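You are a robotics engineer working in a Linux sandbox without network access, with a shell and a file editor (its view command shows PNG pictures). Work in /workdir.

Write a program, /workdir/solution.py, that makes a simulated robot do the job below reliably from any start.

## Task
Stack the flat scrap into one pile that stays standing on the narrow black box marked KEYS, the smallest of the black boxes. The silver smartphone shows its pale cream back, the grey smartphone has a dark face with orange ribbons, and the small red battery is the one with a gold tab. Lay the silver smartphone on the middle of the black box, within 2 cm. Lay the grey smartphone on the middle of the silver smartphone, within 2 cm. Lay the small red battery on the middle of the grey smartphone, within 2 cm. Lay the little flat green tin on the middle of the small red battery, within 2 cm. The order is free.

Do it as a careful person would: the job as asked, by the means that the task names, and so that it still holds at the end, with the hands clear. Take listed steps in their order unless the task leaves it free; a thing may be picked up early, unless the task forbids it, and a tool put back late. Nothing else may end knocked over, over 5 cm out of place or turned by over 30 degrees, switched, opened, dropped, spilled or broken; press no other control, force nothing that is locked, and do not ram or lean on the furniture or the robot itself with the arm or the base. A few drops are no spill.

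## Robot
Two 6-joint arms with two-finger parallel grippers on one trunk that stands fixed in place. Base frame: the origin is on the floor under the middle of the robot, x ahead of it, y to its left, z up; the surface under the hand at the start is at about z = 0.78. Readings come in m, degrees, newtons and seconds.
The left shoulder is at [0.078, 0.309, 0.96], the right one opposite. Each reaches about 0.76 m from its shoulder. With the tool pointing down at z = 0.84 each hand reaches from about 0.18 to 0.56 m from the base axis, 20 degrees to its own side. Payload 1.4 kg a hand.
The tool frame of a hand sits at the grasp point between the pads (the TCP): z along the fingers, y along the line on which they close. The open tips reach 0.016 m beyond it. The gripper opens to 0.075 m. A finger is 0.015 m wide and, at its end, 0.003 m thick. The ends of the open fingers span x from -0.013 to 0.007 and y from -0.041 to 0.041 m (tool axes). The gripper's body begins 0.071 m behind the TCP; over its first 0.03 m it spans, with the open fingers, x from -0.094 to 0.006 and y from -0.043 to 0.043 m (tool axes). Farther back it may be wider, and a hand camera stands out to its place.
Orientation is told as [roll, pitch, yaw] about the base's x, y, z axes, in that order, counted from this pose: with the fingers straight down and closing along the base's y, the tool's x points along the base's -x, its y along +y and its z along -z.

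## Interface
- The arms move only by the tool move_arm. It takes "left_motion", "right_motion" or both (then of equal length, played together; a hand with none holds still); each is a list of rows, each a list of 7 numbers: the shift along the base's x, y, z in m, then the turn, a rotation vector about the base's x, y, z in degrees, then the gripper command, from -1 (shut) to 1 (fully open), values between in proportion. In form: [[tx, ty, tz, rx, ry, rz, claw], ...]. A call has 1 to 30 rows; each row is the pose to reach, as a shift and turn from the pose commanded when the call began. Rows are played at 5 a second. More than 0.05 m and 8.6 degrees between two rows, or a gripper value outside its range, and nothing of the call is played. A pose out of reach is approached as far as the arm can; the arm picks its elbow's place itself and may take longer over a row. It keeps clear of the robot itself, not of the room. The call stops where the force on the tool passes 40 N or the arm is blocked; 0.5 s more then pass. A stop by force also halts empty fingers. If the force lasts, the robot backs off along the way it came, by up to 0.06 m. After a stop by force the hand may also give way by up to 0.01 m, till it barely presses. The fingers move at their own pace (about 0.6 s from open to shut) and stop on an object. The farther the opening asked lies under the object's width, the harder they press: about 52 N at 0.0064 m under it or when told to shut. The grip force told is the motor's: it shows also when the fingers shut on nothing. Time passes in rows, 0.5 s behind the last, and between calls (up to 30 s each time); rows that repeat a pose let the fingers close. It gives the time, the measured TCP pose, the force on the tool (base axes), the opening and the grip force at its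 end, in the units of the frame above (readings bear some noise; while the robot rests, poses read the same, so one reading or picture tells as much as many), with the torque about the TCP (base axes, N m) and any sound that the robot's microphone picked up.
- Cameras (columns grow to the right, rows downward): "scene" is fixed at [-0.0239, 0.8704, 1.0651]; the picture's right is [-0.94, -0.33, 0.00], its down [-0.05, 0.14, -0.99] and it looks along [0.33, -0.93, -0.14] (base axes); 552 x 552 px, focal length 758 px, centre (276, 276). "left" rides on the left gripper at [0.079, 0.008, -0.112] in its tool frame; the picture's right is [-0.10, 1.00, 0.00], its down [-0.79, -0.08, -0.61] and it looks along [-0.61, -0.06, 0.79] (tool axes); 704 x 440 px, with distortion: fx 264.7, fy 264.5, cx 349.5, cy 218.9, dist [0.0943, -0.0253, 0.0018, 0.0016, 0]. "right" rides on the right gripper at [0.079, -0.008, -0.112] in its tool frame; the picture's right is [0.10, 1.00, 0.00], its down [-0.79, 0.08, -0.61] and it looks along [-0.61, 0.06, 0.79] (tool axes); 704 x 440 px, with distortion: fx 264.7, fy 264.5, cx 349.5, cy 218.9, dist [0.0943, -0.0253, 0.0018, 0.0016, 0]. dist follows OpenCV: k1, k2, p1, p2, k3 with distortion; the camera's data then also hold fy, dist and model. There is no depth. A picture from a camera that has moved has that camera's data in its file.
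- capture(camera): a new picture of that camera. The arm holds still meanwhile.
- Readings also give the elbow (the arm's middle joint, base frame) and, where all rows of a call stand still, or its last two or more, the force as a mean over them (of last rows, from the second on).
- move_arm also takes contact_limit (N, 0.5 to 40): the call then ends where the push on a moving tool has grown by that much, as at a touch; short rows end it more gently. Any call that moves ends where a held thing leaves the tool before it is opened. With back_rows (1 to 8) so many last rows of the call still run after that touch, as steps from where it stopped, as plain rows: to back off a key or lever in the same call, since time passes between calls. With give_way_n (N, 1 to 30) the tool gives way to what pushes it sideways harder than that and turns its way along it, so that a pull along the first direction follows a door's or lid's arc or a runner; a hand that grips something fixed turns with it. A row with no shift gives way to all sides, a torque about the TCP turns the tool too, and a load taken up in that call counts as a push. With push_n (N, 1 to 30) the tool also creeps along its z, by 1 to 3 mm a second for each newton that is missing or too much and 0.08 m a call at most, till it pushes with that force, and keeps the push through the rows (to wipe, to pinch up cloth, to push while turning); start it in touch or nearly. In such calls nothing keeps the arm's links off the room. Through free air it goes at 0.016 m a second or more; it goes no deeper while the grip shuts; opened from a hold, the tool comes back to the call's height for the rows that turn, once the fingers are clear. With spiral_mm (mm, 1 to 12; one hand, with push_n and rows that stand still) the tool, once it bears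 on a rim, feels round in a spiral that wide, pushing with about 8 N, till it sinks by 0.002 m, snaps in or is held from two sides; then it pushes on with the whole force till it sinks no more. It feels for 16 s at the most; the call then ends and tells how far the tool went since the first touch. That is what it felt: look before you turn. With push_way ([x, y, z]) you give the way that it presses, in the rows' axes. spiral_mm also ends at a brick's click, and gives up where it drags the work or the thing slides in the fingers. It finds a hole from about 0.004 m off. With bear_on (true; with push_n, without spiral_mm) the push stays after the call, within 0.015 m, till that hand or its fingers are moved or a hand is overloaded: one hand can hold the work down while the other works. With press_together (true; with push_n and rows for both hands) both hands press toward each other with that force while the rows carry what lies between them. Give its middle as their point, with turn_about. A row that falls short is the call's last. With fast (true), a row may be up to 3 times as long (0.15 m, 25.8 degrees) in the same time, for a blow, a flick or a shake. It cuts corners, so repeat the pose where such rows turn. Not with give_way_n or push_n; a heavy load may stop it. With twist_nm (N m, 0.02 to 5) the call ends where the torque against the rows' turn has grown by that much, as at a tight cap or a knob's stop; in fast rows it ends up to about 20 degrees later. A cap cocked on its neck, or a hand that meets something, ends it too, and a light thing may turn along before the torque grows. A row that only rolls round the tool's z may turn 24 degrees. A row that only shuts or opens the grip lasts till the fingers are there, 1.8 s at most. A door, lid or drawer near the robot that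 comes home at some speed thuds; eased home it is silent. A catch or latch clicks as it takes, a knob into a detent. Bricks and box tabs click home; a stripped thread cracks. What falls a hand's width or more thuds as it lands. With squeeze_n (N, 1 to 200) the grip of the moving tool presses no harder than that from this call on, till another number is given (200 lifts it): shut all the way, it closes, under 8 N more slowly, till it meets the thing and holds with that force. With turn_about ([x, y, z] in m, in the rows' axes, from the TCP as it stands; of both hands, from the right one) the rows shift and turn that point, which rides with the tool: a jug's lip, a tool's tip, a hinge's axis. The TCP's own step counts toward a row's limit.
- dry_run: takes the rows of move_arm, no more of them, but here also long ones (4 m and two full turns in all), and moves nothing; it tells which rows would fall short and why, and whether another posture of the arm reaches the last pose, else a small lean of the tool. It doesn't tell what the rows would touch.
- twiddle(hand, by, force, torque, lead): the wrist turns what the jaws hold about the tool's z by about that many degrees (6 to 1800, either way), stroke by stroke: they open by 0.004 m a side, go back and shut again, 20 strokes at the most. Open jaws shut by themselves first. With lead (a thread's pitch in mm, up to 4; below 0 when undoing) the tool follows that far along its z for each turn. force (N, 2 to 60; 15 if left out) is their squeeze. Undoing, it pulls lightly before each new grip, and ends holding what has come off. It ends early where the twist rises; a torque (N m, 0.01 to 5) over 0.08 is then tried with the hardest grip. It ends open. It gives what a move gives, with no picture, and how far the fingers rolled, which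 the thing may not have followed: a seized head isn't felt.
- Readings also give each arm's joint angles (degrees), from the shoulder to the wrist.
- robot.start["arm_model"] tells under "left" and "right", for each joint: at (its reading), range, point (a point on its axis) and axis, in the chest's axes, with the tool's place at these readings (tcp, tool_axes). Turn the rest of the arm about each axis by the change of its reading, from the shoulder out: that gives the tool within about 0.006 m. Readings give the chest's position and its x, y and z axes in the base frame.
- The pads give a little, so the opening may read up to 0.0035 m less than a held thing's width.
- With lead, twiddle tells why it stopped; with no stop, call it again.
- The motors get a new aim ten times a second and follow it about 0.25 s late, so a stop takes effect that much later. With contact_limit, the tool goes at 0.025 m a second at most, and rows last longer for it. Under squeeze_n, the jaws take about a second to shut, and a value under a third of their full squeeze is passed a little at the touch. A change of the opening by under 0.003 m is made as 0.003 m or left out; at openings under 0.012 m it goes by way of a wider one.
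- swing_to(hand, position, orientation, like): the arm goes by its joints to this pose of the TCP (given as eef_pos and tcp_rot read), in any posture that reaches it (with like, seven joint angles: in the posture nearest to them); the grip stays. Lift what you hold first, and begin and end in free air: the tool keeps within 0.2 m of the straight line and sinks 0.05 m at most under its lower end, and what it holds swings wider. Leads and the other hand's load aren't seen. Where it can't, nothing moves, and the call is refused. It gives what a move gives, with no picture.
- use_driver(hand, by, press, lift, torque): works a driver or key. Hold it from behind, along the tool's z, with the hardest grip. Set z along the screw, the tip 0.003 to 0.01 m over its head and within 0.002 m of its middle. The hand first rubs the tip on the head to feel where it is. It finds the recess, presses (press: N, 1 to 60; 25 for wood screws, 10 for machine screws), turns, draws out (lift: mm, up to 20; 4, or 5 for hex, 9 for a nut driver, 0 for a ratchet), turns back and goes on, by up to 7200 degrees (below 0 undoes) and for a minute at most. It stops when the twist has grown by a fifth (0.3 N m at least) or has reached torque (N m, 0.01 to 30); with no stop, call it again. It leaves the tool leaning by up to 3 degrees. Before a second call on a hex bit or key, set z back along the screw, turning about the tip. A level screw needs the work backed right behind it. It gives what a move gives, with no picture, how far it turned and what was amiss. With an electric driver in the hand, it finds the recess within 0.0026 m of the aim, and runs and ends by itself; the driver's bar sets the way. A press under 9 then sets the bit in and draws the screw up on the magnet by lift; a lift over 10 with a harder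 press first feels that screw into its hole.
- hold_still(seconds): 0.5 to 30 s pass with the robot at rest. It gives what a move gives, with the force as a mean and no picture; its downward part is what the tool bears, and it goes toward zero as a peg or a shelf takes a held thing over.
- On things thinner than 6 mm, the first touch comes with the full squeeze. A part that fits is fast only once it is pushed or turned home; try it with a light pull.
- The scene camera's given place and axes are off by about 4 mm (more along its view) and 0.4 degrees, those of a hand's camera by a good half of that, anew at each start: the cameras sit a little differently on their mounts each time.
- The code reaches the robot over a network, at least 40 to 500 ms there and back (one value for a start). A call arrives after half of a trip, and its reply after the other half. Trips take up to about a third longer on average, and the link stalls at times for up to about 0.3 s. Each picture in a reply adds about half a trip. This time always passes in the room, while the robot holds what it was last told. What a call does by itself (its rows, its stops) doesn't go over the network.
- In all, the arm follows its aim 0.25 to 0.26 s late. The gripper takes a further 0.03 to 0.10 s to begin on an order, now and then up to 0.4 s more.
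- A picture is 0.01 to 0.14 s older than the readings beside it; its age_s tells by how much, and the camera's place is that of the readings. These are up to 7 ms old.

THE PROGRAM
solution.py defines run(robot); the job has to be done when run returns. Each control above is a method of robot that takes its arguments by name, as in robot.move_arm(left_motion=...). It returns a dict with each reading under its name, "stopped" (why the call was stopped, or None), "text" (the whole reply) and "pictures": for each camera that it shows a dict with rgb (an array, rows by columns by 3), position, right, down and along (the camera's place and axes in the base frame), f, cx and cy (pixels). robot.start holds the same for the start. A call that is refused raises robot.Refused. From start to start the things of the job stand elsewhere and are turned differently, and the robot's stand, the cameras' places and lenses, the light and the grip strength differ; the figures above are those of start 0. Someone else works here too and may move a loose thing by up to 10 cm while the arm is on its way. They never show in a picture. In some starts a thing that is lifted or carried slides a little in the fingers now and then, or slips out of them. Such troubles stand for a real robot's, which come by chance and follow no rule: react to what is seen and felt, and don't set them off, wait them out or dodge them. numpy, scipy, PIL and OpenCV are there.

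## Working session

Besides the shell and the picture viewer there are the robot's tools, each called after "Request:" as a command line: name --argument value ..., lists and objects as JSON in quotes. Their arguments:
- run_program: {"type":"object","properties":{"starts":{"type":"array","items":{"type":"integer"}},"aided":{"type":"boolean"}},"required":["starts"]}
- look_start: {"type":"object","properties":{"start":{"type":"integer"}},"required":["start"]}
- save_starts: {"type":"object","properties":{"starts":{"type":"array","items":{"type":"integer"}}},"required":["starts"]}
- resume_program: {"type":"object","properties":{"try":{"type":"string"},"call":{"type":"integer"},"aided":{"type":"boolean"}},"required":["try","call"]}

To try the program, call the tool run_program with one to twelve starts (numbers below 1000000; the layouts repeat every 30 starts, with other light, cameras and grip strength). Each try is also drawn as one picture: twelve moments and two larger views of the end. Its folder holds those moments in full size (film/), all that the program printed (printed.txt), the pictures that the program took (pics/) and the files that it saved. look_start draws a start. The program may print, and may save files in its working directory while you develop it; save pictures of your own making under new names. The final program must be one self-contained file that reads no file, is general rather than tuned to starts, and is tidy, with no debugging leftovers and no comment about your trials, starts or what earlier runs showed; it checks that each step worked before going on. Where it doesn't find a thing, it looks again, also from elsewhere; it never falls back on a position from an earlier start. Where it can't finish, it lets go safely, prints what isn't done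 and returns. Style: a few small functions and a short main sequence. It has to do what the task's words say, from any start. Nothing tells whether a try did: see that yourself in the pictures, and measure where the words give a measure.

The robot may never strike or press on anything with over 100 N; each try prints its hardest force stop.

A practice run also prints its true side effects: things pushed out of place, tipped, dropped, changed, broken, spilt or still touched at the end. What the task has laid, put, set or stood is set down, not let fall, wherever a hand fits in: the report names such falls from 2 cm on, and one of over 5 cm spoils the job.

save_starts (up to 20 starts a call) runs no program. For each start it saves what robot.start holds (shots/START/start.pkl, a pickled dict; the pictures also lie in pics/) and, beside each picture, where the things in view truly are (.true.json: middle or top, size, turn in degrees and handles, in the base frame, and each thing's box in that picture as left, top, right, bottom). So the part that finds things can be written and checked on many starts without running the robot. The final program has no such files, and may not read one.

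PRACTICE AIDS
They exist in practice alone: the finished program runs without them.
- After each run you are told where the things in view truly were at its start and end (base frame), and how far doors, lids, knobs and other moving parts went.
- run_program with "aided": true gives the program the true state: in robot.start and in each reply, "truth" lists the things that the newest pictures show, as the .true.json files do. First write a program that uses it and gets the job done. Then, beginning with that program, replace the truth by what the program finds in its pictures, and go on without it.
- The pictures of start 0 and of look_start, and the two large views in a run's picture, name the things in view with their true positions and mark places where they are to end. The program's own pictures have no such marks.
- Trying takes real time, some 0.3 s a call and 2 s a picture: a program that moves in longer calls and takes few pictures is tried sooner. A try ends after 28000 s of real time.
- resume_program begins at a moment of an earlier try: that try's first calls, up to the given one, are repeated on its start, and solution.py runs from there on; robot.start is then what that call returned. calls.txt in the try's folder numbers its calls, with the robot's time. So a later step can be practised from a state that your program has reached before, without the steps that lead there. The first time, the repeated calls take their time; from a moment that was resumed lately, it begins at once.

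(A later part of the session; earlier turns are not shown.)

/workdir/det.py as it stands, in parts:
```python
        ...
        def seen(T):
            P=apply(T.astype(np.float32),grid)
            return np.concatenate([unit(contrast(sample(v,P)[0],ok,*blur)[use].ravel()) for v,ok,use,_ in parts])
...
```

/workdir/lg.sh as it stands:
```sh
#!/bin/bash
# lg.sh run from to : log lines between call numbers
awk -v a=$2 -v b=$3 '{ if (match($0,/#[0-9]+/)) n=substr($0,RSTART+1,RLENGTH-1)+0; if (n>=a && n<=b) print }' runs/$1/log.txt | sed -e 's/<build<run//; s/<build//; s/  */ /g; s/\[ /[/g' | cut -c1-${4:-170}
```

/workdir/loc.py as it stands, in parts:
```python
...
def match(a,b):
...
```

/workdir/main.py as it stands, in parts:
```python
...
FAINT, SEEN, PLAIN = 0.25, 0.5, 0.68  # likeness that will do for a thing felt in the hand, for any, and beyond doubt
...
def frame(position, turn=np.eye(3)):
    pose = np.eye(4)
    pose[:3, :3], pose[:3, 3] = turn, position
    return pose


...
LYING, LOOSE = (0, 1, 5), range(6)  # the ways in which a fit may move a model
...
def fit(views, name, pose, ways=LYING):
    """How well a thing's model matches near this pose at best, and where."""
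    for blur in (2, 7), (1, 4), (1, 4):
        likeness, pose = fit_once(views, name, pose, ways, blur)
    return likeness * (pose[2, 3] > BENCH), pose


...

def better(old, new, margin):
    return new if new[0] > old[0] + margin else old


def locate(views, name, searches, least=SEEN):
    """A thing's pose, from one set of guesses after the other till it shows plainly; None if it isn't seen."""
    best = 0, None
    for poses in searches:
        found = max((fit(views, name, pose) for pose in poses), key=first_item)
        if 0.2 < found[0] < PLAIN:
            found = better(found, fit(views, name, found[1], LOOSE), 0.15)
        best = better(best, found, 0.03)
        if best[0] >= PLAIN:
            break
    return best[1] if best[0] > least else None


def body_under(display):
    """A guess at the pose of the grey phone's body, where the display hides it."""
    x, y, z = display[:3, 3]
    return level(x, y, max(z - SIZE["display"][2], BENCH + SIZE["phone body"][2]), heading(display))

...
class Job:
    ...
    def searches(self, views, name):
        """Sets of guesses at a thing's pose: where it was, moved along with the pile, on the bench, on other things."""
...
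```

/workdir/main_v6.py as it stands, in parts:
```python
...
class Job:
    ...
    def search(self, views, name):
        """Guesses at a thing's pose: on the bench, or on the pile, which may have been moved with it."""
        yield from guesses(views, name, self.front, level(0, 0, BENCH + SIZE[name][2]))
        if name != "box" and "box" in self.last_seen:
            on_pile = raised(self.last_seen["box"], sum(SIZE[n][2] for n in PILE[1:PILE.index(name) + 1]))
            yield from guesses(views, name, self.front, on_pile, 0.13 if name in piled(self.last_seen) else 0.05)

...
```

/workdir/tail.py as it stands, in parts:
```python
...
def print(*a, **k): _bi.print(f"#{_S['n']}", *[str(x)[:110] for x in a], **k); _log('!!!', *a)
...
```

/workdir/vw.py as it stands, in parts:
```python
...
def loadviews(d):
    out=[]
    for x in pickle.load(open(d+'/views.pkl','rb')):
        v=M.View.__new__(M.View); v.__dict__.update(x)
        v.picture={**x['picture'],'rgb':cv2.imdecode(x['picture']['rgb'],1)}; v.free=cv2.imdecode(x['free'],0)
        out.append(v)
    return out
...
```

View /workdir/runs/032_start309/film.png

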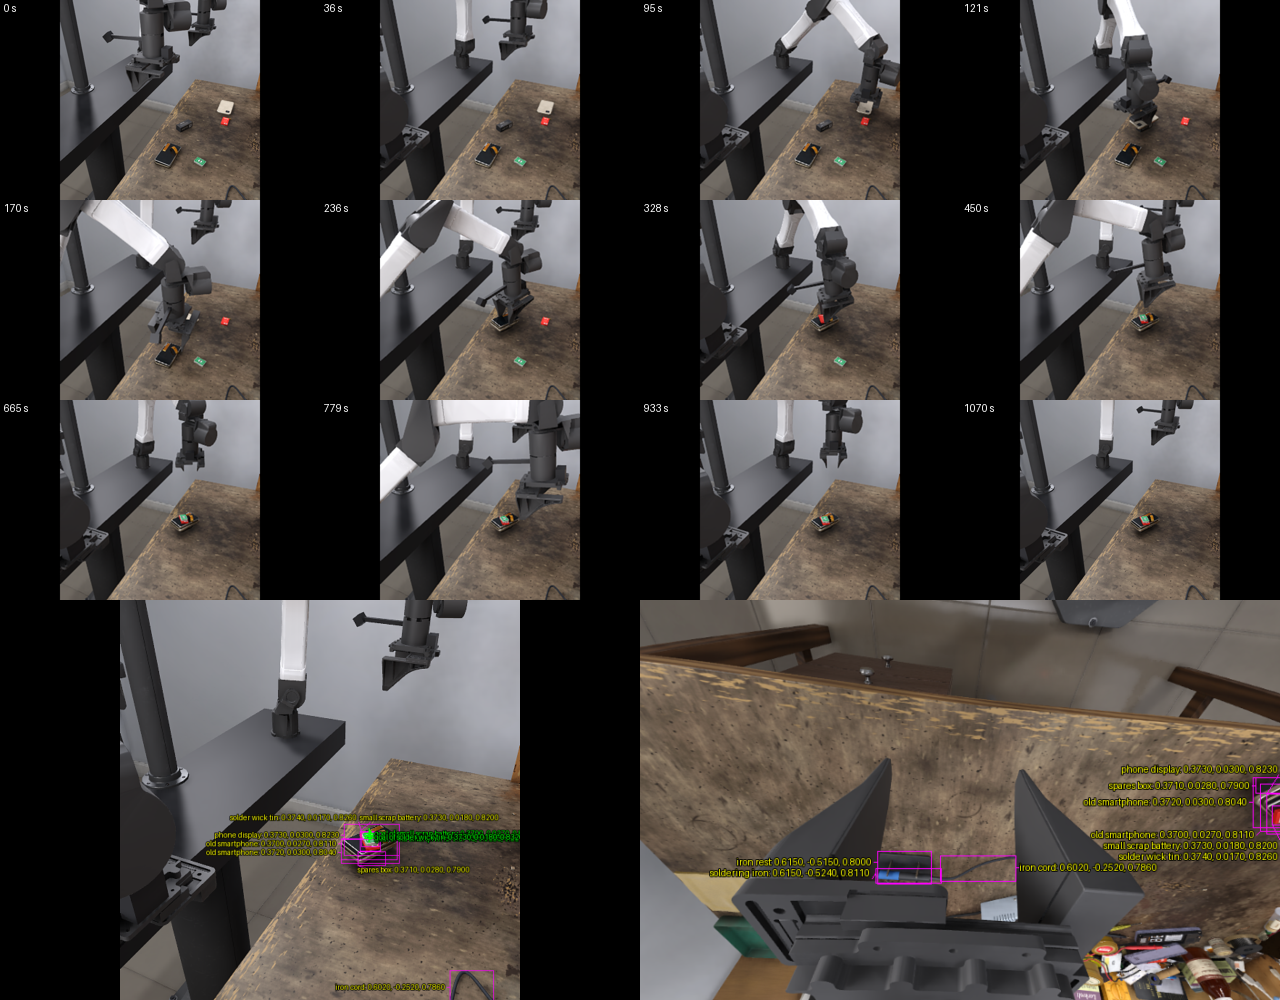

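View /workdir/runs/032_start321/film.png

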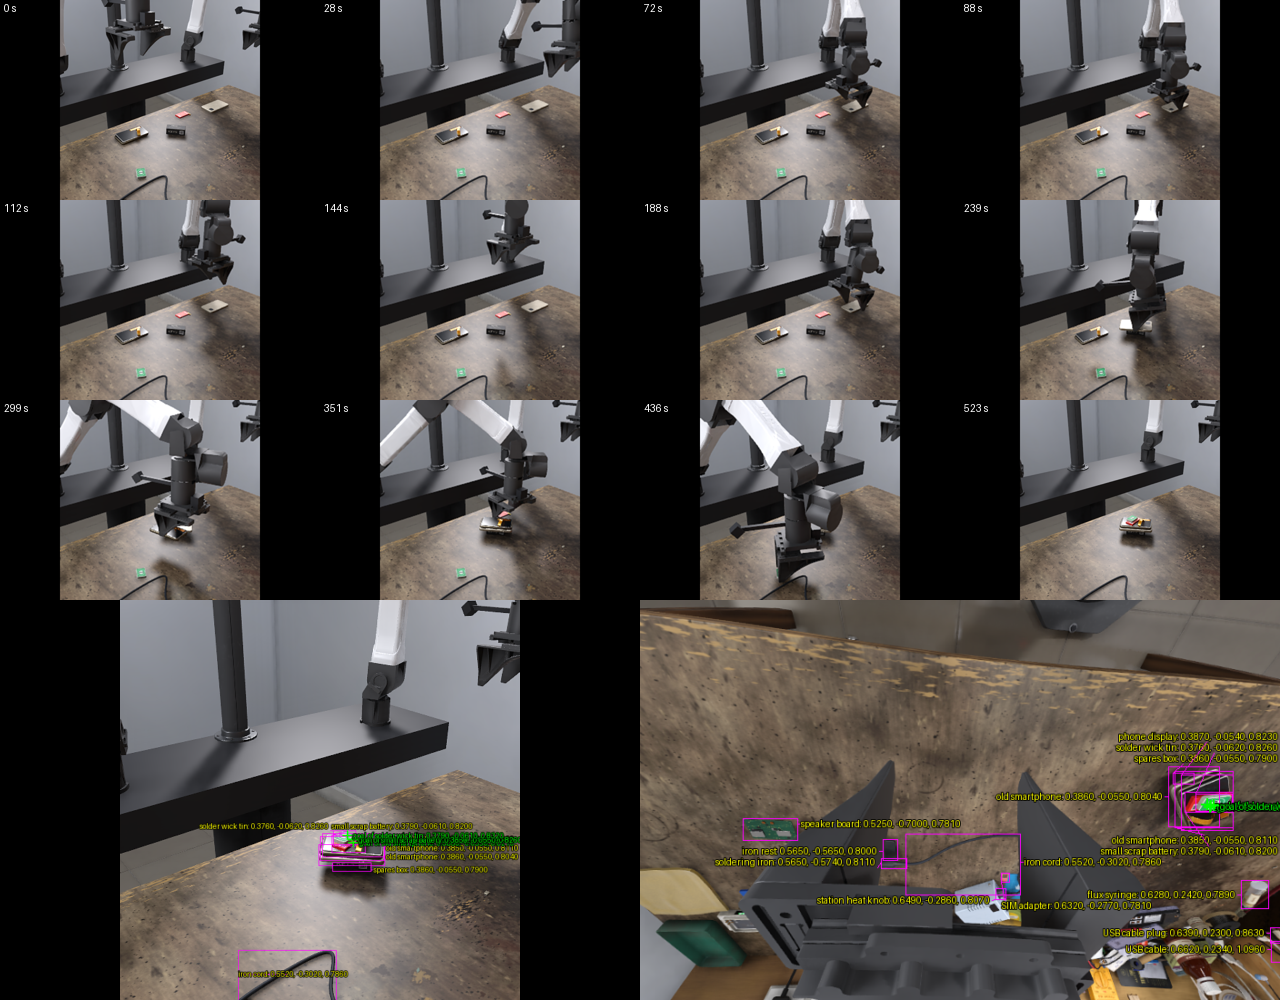

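```bash
cd /workdir && ls runs/032_start309/pics/*.png | sed 's/.*\///; s/.png//' | tr '\n' ' '; grep capture runs/032_start309/calls.txt | awk '{printf "%s@%s ",$1,$2}'; cat main.py tail.py > solution.py
```

```text
000_left 000_right 000_scene 006_right 009_right 013_right 020_left 024_left 028_left 034_left 038_left 044_left 057_left 068_left 073_left 078_left 084_left 109_left 118_right 124_right 127_right 139_right 147_right 152_right 159_right 163_right 188_right 196_left 201_left 206_left 219_left 229_left 233_left 241_left 246_left 271_left 278_right 281_right 286_right 300_right 308_right 313_right 318_right 323_right 348_right 353_right 356_right 359_right 365_left 368_left 371_left 377_left 379_left 382_left 388_left 396_left 401_left 405_left 410_left 432_left 438_right 442_right 445_right 450_left 453_left 456_left 463_left 466_left 469_left 476_left 484_left 490_left 494_left 499_left 504_left 528_left 534_right 538_right 541_right 546_left 549_left 552_left 558_left 560_left 565_left 574_left 582_left 588_left 595_left 600_left 623_left 631_right 634_right 637_right 642_left 645_left 648_left 654_right 659_right 663_right 668_right 671_right 674_right 679_left 682_left 686_left 5@5.7 8@10.7 11@15.8 16@26.8 19@31.6 22@36.6 27@68.6 30@72.9 35@78.8 46@92.2 55@101.9 59@109.4 63@116.8 68@122.3 90@148.6 97@167.0 102@173.5 105@177.1 115@189.3 123@198.1 127@206.0 133@214.1 137@218.8 160@247.4 166@263.6 171@270.2 176@276.2 188@290.4 197@300.2 201@307.3 208@317.0 213@322.5 236@349.9 242@365.2 245@369.2 250@375.1 263@390.4 271@399.0 275@406.4 280@412.3 285@417.7 309@446.9 313@454.6 316@459.4 319@464.4 324@475.4 327@480.2 330@485.3 335@520.5 337@523.8 340@528.5 346@537.3 354@546.1 358@551.5 362@557.9 367@563.5 388@588.9 394@604.8 397@609.6 400@614.5 405@624.5 408@629.3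 411@634.2 417@670.7 420@675.0 423@679.7 430@689.4 438@698.1 443@712.4 447@718.7 452@726.0 457@731.4 480@759.0 486@775.7 489@780.4 492@785.3 497@797.1 500@801.8 503@806.6 508@838.8 510@840.9 515@847.8 524@860.2 532@869.1 537@883.9 544@892.0 549@897.5 572@925.1 579@944.5 582@949.2 585@954.1 590@965.0 593@969.8 596@974.8 601@1011.1 606@1017.7 610@1023.7 615@1034.2 618@1039.0 621@1044.2 626@1055.2 629@1060.0 632@1065.2 
```

Request:
run_program --starts '[309]'

```text
start 309: the program ran to its end; ended at 560 s after 353 calls; force stops 0; side effects: none; picture: runs/033_start309/film.png
truly, at the start (base frame, m): old smartphone middle [0.48, 0.217, 0.784], turned -90.0 degrees; spares box middle [0.37, 0.028, 0.79], turned 61.0 degrees; old smartphone middle [0.37, -0.12, 0.783], turned -90.0 degrees; small scrap battery middle [0.495, 0.123, 0.782], turned -90.0 degrees; solder wick tin middle [0.465, -0.106, 0.783], turned -16.0 degrees; phone display middle [0.37, -0.118, 0.795], turned -93.0 degrees; masking tape roll middle [0.668, 0.399, 0.928], turned 0.0 degrees; iron cord middle [0.602, -0.252, 0.786]; card reader middle [0.651, 0.368, 0.784], turned -178.0 degrees
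truly, at the end (base frame, m): old smartphone middle [0.37, 0.03, 0.804], turned -117.0 degrees; spares box middle [0.371, 0.028, 0.79], turned 61.0 degrees; old smartphone middle [0.37, 0.028, 0.811], turned -120.0 degrees; small scrap battery middle [0.367, 0.024, 0.82], turned -56.0 degrees; solder wick tin middle [0.366, 0.024, 0.826], turned -56.0 degrees; soldering iron middle [0.615, -0.524, 0.811], turned 0.0 degrees; iron rest middle [0.615, -0.515, 0.8], turned -90.0 degrees; iron cord middle [0.602, -0.252, 0.786]; card reader middle [0.651, 0.368, 0.784], turned -178.0 degrees; phone display middle [0.371, 0.031, 0.823], turned -121.0 degrees
truly, parts that move: station heat knob turns from -120 (shut) to 120 (open) degrees: -120 at the start, -120 to -120 on the way, -120 at the end; station power switch turns from -10 (shut) to 10 (open) degrees: -10 at the start, -10 to -10 on the way, -10 at the end
#326 Setback: the tin has moved.
#353 The pile stands.
```

```bash
cd /workdir && cp main.py solution.py && ./lg.sh 033_start309 300 360 200 | grep -v "^ #"
```

```text
SURVEY 23428 front 0.291
 guess tin s=0.57 at[370.2 22.5 828.5 -56.3 0. 0. ]
 FIT locate<find_all<survey tin s=0.62 own[-0.5 -0.6 1. 14.6 -3.8 -0.2] at[369.4 22.6 829.5 -57. -3.7 14.6]
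 guess tin s=0.57 at[370.2 22.5 828.5 123.6 0. 0. ]
 guess tin s=0.57 at[370.2 22.5 828.5 -56.3 0. 0. ]
 guess tin s=0.57 at[370.2 22.5 828.5 123.3 0. 0. ]
 guess tin s=0.57 at[370.2 22.5 828.5 -56.7 0. 0. ]
 guess tin s=0.57 at[370.2 22.5 828.5 124. 0. 0. ]
 guess tin s=0.57 at[370.2 22.5 828.5 -56. 0. 0. ]
 FIT locate<find_all<survey tin s=0.62 own[0.5 0.6 1. -14.1 3.7 -0.7] at[369.4 22.6 829.5 122.9 3.5 -14.2]
 FIT locate<find_all<survey tin s=0.39 own[1.4 -0.2 -1.1 -12. 7.1 2.6] at[691.3 -185.4 784.9 0.2 7.3 -11.9]
 guess tin s=0.57 at[370.2 22.5 828.5 123.6 0. 0. ]
 guess tin s=0.57 at[370.2 22.5 828.5 -56.3 0. 0. ]
 guess tin s=0.57 at[370.2 22.5 828.5 123.3 0. 0. ]
 guess tin s=0.57 at[370.2 22.5 828.5 -56.7 0. 0. ]
 guess tin s=0.57 at[370.2 22.5 828.5 124. 0. 0. ]
 guess tin s=0.57 at[370.2 22.5 828.5 -56. 0. 0. ]
 FIT locate<find_all<survey tin s=0.62 own[0.5 0.6 1. -14.1 3.7 -0.7] at[369.4 22.6 829.5 122.9 3.5 -14.2]
 FIT locate<find_all<survey tin s=0.62 own[3.4 1.6 6. -14.2 3.7 0.2] at[369.4 22.6 829.5 122.9 3.6 -14.2]
 FIT find_all<survey<run battery s=0.39 own[1.5 -2.1 0. 0. 0. 1.6] at[369.8 20.3 822.5 -55.4 0. 0. ]
 FIT find_all<survey<run grey phone s=0.36 own[-0.5 0.2 0. 0. 0. -0.5] at[373.9 27.6 817.5 -118.3 0. 0. ]
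 FIT find_all<survey<run silver phone s=0.16 own[2. -1.9 0. 0. 0. 0.3] at[370.1 27.7 808. -117.2 0. 0. ]
 FIT find_all<survey<run box s=0.02 own[-2.7 -0.9 0. 0. 0. 1.8] at[373.3 24.3 800. 63.9 0. 0. ]
FOUND box [373.8 27.1 800. 62.1 0. 0. ]
FOUND silver phone [372.7 28.7 808. -117.5 0. 0. ]
FOUND grey phone [373.5 27.2 817.5 -117.8 0. 0. ]
FOUND battery [370.8 22.7 822.5 -57. 0. 0. ]
FOUND tin [369.4 22.6 829.5 122.9 3.6 -14.2]
PLAN tin left [90. 0. 0.] open 0.051 strain [-1.3 -1. -4.5 -0.1] [-0.4 -0.3 -5.3 -1.6] to [370.8 22.7 828.5 -57. 0. 0. ] cpu 0.1
LOOK #326 specks 1249 change[1.2 -4.1 2.6 0.1 0.8 0.1] err[3.7 -8. 3.6 0.4 -2.2 -1.8] tipz 78.6
 guess tin s=0.63 at[369.2 22.4 829.5 122.7 3.6 -14.2]
 FIT locate<confirm<pick tin s=0.63 own[-2.4 -7.4 15.5 -14.1 -9. -6.2] at[372.8 23.1 846.4 120.2 -7. -28.3]
 guess tin s=0.67 at[369.6 22.5 829.5 123.2 0. 0. ]
 guess tin s=0.68 at[369.6 22.5 829.5 -56.8 0. 0. ]
 guess tin s=0.68 at[369.6 22.6 829.5 123.4 0. 0. ]
 guess tin s=0.68 at[369.6 22.5 829.5 -56.6 0. 0. ]
 guess tin s=0.67 at[369.6 22.5 829.5 123.1 0. 0. ]
 guess tin s=0.68 at[369.6 22.5 829.5 -56.9 0. 0. ]
 FIT locate<confirm<pick tin s=0.63 own[1.4 3.2 17.7 28.6 7. -5.2] at[373. 23.2 847.2 -59.8 8. 28.4]
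!!! Setback: the tin has moved.
SURVEY 19857 front 0.293
 guess tin s=0.60 at[369.7 22.7 829.5 -55.7 0. 0. ]
 FIT locate<find_all<survey tin s=0.60 own[-0.2 -0.2 0.2 7.4 -2.8 -0. ] at[369.4 22.8 829.7 -55.9 -2.8 7.4]
 guess tin s=0.60 at[369.7 22.7 829.5 124.2 0. 0. ]
 guess tin s=0.60 at[369.7 22.7 829.5 -55.8 0. 0. ]
 guess tin s=0.59 at[369.6 22.7 829.5 125. 0. 0. ]
 guess tin s=0.59 at[369.6 22.7 829.5 -54.9 0. 0. ]
 guess tin s=0.59 at[369.7 22.8 829.5 123.2 0. 0. ]
 guess tin s=0.59 at[369.7 22.8 829.5 -56.9 0. 0. ]
 FIT locate<find_all<survey tin s=0.60 own[0.2 0.2 0.2 -7.4 2.7 -0.1] at[369.4 22.8 829.7 124. 2.7 -7.4]
 FIT locate<find_all<survey tin s=0.35 own[-2.3 0.2 -1.2 10.9 -10.5 3.1] at[691.4 -185.5 784.8 -179.1 -10.7 10.7]
 guess tin s=0.57 at[369.8 22.9 828.5 124.1 0. 0. ]
 guess tin s=0.57 at[369.8 22.9 828.5 -55.9 0. 0. ]
 guess tin s=0.56 at[369.8 22.8 828.5 124.9 0. 0. ]
 guess tin s=0.56 at[369.8 22.8 828.5 -55.2 0. 0. ]
 guess tin s=0.56 at[369.8 22.9 828.5 123.2 0. 0. ]
 guess tin s=0.56 at[369.8 22.9 828.5 -56.8 0. 0. ]
 FIT locate<find_all<survey tin s=0.60 own[0.2 0.4 1.2 -7.3 2.7 0. ] at[369.4 22.8 829.7 124. 2.7 -7.3]
 FIT locate<find_all<survey tin s=0.60 own[-4.7 -0.4 6.2 7.3 -2.6 1. ] at[369.4 22.8 829.7 -55.9 -2.7 7.3]
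 FIT locate<find_all<survey tin s=0.24 own[-0.5 0.5 -0.9 -18.8 5.2 -2. ] at[364.7 29.3 837.1 124.1 4.8 -18.9]
 FIT locate<find_all<survey tin s=0.22 own[0.5 -0. 0.7 -5.9 1.9 -1.4] at[386.9 -4.8 806.7 130.7 1.9 -5.9]
 FIT find_all<survey<run battery s=0.33 own[0.7 -1.2 0. 0. 0. 3. ] at[370.3 21.5 822.5 -54. 0. 0. ]
 FIT find_all<survey<run grey phone s=0.42 own[-0.9 0.2 0. 0. 0. -0.3] at[374.1 28. 817.5 -118.1 0. 0. ]
 FIT find_all<survey<run silver phone s=0.08 own[0. -2.2 0. 0. 0. -0.6] at[370.8 29.6 808. -118.1 0. 0. ]
 FIT find_all<survey<run box s=0.04 own[-1.7 1.6 0. 0. 0. 1.2] at[371.6 26.3 800. 63.4 0. 0. ]
FOUND box [373.8 27.1 800. 62.1 0. 0. ]
FOUND silver phone [372.7 28.7 808. -117.5 0. 0. ]
FOUND grey phone [373.5 27.2 817.5 -117.8 0. 0. ]
FOUND battery [370.8 22.7 822.5 -57. 0. 0. ]
FOUND tin [369.7 22.7 829.5 -55.7 0. 0. ]
!!! The pile stands.
CPU 107.508534291 calls 353 pictures 55
```

```bash
cd /workdir && export OMP_NUM_THREADS=1 && python - <<'E'
import re,glob,numpy as np
out=[];tilt=[]
for d in sorted(glob.glob('runs/*/log.txt')):
    if int(d[5:8])<16: continue
    L=open(d).read().split('SURVEY')
    for k,part in enumerate(L[1:]):
        for m in re.finditer(r'FOUND ([a-z ]+) \[(.*?)\]',part):
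            v=[float(x) for x in m[2].split()]
            if max(abs(v[4]),abs(v[5]))>6: tilt.append((d[5:-8],k,m[1],v))
    if 'The pile stands' not in L[-1]: continue
    m=re.search(r'guess tin s=(\S+)',L[-1])
    if m: out.append((float(m[1]),d[5:-8]))
print(len(out),sorted(out)[:14]); print(np.percentile([o[0] for o in out],[10,50,90]))
for t in tilt: print(t)
E
```

```text
38 [(0.56, '026_start157'), (0.56, '029_start155'), (0.57, '022_start125'), (0.59, '018_start77'), (0.59, '022_start121'), (0.59, '029_start152'), (0.6, '021_start67'), (0.6, '026_start176'), (0.6, '028_start67'), (0.6, '029_start162'), (0.6, '031_start156'), (0.6, '033_start309'), (0.61, '016_start4'), (0.61, '018_start80')]
[0.59 0.62 0.67]
('016_start4', 1, 'silver phone', [395.1, -29.7, 797.4, -134.9, 0.3, 23.4])
('016_start4', 2, 'silver phone', [395.1, -29.6, 797.3, -134.9, 0.3, 23.4])
('016_start8', 2, 'silver phone', [348.5, -47.3, 799.3, 34.0, 0.8, -22.0])
('016_start8', 3, 'silver phone', [348.7, -47.0, 799.3, 34.6, 1.0, -22.0])
('016_start8', 4, 'silver phone', [348.6, -47.1, 799.3, 34.6, 1.0, -22.0])
('016_start8', 5, 'silver phone', [348.6, -47.1, 799.3, 34.5, 1.0, -22.0])
('016_start8', 6, 'silver phone', [348.4, -47.2, 799.2, 34.4, 0.9, -22.0])
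('016_start8', 7, 'silver phone', [348.7, -47.0, 799.2, 34.6, 1.0, -22.0])
('016_start8', 8, 'silver phone', [348.6, -47.0, 799.2, 34.5, 1.0, -22.0])
('016_start8', 9, 'silver phone', [348.6, -47.0, 799.2, 34.6, 1.0, -22.0])
('016_start8', 10, 'silver phone', [348.6, -47.0, 799.2, 34.4, 0.9, -22.0])
('016_start8', 11, 'silver phone', [348.6, -47.0, 799.2, 34.6, 1.0, -22.0])
('016_start8', 12, 'silver phone', [348.6, -47.0, 799.2, 34.5, 0.9, -22.0])
('016_start8', 13, 'silver phone', [348.4, -47.0, 799.2, 33.6, 0.6, -22.0])
('016_start8', 14, 'silver phone', [348.1, -47.2, 799.2, 33.0, 0.4, -22.0])
('016_start8', 15, 'silver phone', [348.6, -47.5, 799.4, 33.2, 0.4, -22.0])
('018_start75', 1, 'silver phone', [346.1, 130.3, 790.5, -131.7, -0.1, 7.3])
('018_start93', 2, 'grey phone', [304.8, 1.6, 787.1, 134.6, -1.0, 9.0])
('018_start93', 3, 'grey phone', [301.2, -3.1, 788.1, 139.2, -1.7, 8.9])
('022_start132', 1, 'grey phone', [417.4, -254.6, 789.6, -15.1, -2.8, 11.3])
('022_start132', 2, 'grey phone', [417.5, -254.6, 789.6, -14.9, -2.9, 11.3])
('022_start132', 3, 'grey phone', [417.3, -254.7, 789.6, -15.2, -2.8, 11.3])
('022_start132', 4, 'grey phone', [417.4, -254.6, 789.6, -15.1, -2.8, 11.3])
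('022_start132', 5, 'grey phone', [417.3, -254.6, 789.6, -15.1, -2.8, 11.3])
('022_start132', 6, 'grey phone', [417.5, -254.6, 789.6, -14.9, -2.9, 11.3])
('022_start132', 7, 'grey phone', [417.3, -254.7, 789.6, -15.2, -2.8, 11.3])
('022_start132', 8, 'grey phone', [417.4, -254.6, 789.6, -15.0, -2.8, 11.3])
('022_start132', 9, 'grey phone', [417.5, -254.6, 789.6, -15.0, -2.9, 11.3])
('022_start132', 10, 'grey phone', [417.5, -254.6, 789.6, -14.9, -2.9, 11.3])
('022_start132', 11, 'grey phone', [417.4, -254.7, 789.6, -15.2, -2.8, 11.3])
('022_start132', 12, 'grey phone', [417.4, -254.6, 789.6, -15.1, -2.8, 11.3])
('022_start132', 13, 'grey phone', [417.4, -254.7, 789.6, -15.1, -2.8, 11.3])
('022_start132', 14, 'grey phone', [417.5, -254.6, 789.6, -14.9, -2.9, 11.3])
('022_start132', 15, 'grey phone', [417.4, -254.7, 789.6, -15.2, -2.8, 11.3])
('023_start132', 0, 'display', [417.5, -254.7, 789.4, -14.9, -3.0, 11.2])
('024_start132', 0, 'grey phone', [417.7, -254.8, 789.4, -15.0, -3.0, 11.1])
('024_start132', 1, 'display', [418.4, -252.6, 789.9, -12.8, -3.6, 11.0])
('024_start132', 2, 'display', [409.9, -259.7, 788.3, -18.4, -2.2, 9.9])
('024_start132', 3, 'display', [409.9, -259.7, 788.3, -18.3, -2.2, 9.9])
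('024_start132', 4, 'display', [401.5, -263.4, 787.4, -30.1, -0.2, 10.1])
('025_start132', 0, 'grey phone', [417.8, -254.8, 789.4, -15.1, -2.9, 11.2])
('025_start132', 1, 'display', [417.9, -254.8, 789.5, -14.8, -3.1, 10.9])
('033_start309', 1, 'tin', [369.4, 22.6, 829.5, 122.9, 3.6, -14.2])
```

```bash
cd /workdir && export OMP_NUM_THREADS=1 OPENBLAS_NUM_THREADS=1 && python - <<'E'
s=open('main.py').read()
def rep(a,b):
    global s
    assert s.count(a)==1,a
    s=s.replace(a,b)
rep('''def better(old, new, margin):
    return new if new[0] > old[0] + margin else old


''','')
rep('''    """A thing's pose, from one set of guesses after the other till it shows plainly; None if it isn't seen."""
    best = 0, None
    for poses in searches:
        found = max((fit(views, name, pose) for pose in poses), key=first_item)
        if 0.2 < found[0] < PLAIN:
            found = better(found, fit(views, name, found[1], LOOSE), 0.15)
        best = better(best, found, 0.03)
        if best[0] >= PLAIN:
            break
    return best[1] if best[0] > least else None
''','''    """A thing's pose, from one set of guesses after the other till it shows plainly; None if it isn't seen.

    It is taken to be tilted only where that matches far better."""
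    best = 0, None
    for poses in searches:
        lying = max((fit(views, name, pose) for pose in poses), key=first_item)
        if lying[0] > max(least, best[0] + 0.03):
            best = lying
        if 0.2 < lying[0] < PLAIN:
            tilted = fit(views, name, lying[1], LOOSE)
            if tilted[0] > max(least, lying[0] + 0.15, best[0] + 0.15):
                best = tilted
        if best[0] >= PLAIN:
            break
    return best[1]
''')
open('main.py','w').write(s)
E
cat > reloc.py <<'E'
import re,sys,numpy as np,main as N,main_v12 as O,vw
from multiprocessing import Pool
from scipy.spatial.transform import Rotation as R
def p6(T): return None if T is None else np.r_[T[:3,3]*1e3,R.from_matrix(T[:3,:3]).as_euler('ZYX',degrees=True)].round(1).tolist()
def T6(v): return N.frame(np.array(v[:3])/1e3,R.from_euler('ZYX',v[3:],degrees=True).as_matrix())
def one(a):
    run,k,name,parts=a
    txt=open(f'runs/{run}/log.txt').read().split('SURVEY')
    front=float(txt[1].split()[2]); known={}
    for part in txt[1:k+1]:
        for l in part.split('\n'):
            if m:=re.match(r'FOUND ([a-z ]+) \[(.*?)\]',l): known[m[1]]=T6([float(x) for x in m[2].split()])
            if m:=re.match(r'PLAN ([a-z ]+) (left|right) .* to \[(.*?)\]',l): pend=(m[1],T6([float(x) for x in m[3].split()]))
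            if 'lower<place' in l: known[pend[0]]=pend[1]
    n=int(re.findall(r'#(\d+)',txt[k])[-1])
    V=[v for v in vw.loadviews('runs/'+run) if v.n<=n][-6:]
    out=[]
    for M in O,N:
        j=M.Job.__new__(M.Job); j.last_seen=known; j.front=front
        out.append(p6(M.locate(V,name,j.searches(V,name))))
    return f'{run} {k} {name}\n  old {out[0]}\n  new {out[1]}'
C=[('033_start309',1,'tin',0),('033_start309',2,'tin',0),('016_start4',1,'silver phone',0),('016_start8',2,'silver phone',0),('018_start75',1,'silver phone',0),('018_start93',2,'grey phone',0),('018_start93',3,'grey phone',0),('022_start132',1,'grey phone',0),('024_start132',1,'display',1),('024_start132',2,'display',1),('024_start132',4,'display',1),('025_start132',1,'display',1)]
with Pool(2) as p:
    for l in p.imap(one,C): print(l,flush=True)
E
time python reloc.py
```

```text
033_start309 1 tin
  old [369.4, 22.6, 829.5, 122.9, 3.6, -14.3]
  new [370.2, 22.5, 828.5, -56.3, 0.0, 0.0]
033_start309 2 tin
  old [369.2, 22.8, 829.5, 123.9, 3.9, -14.1]
  new [369.2, 22.8, 829.5, 123.9, 3.9, -14.1]
016_start4 1 silver phone
  old [395.0, -29.9, 797.2, 45.4, -0.4, -24.4]
  new [395.0, -29.9, 797.2, 45.4, -0.4, -24.4]
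016_start8 2 silver phone
  old [348.3, -47.2, 798.4, 34.9, -0.8, -25.1]
  new [348.5, -47.3, 799.3, 34.0, 0.8, -22.0]
018_start75 1 silver phone
  old [346.1, 130.3, 790.5, -131.7, -0.1, 7.3]
  new [346.1, 130.3, 790.5, -131.7, -0.1, 7.3]
018_start93 2 grey phone
  old [304.8, 1.6, 787.1, 134.5, -1.0, 9.1]
  new [304.8, 1.6, 787.1, 134.5, -1.0, 9.1]
018_start93 3 grey phone
  old [301.2, -3.1, 788.0, 139.1, -1.7, 8.9]
  new [301.2, -3.1, 788.0, 139.1, -1.7, 8.9]
022_start132 1 grey phone
  old [417.3, -254.6, 789.6, -15.2, -2.8, 11.3]
  new [417.3, -254.6, 789.6, -15.2, -2.8, 11.3]
024_start132 1 display
  old [418.4, -252.6, 789.9, -12.8, -3.6, 11.0]
  new [418.4, -252.6, 789.9, -12.8, -3.6, 11.0]
024_start132 2 display
  old [409.9, -259.7, 788.3, -18.4, -2.2, 9.9]
  new [409.9, -259.7, 788.3, -18.4, -2.2, 9.9]
024_start132 4 display
  old [401.5, -263.4, 787.3, -30.1, -0.2, 10.0]
  new [403.0, -264.0, 786.4, -29.1, -0.8, 12.3]
025_start132 1 display
  old [417.9, -254.8, 789.5, -14.8, -3.1, 10.9]
  new [417.9, -254.8, 789.5, -14.8, -3.1, 10.9]
real	2m36.955s
user	4m39.054s
sys	0m1.179s
```

```bash
cd /workdir && cp main.py main_v13.py && awk 'length>120' main.py; grep -n "better" main.py tail.py; cat main.py tail.py > solution.py
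```

```text
main.py:375:    It is taken to be tilted only where that matches far better."""
```

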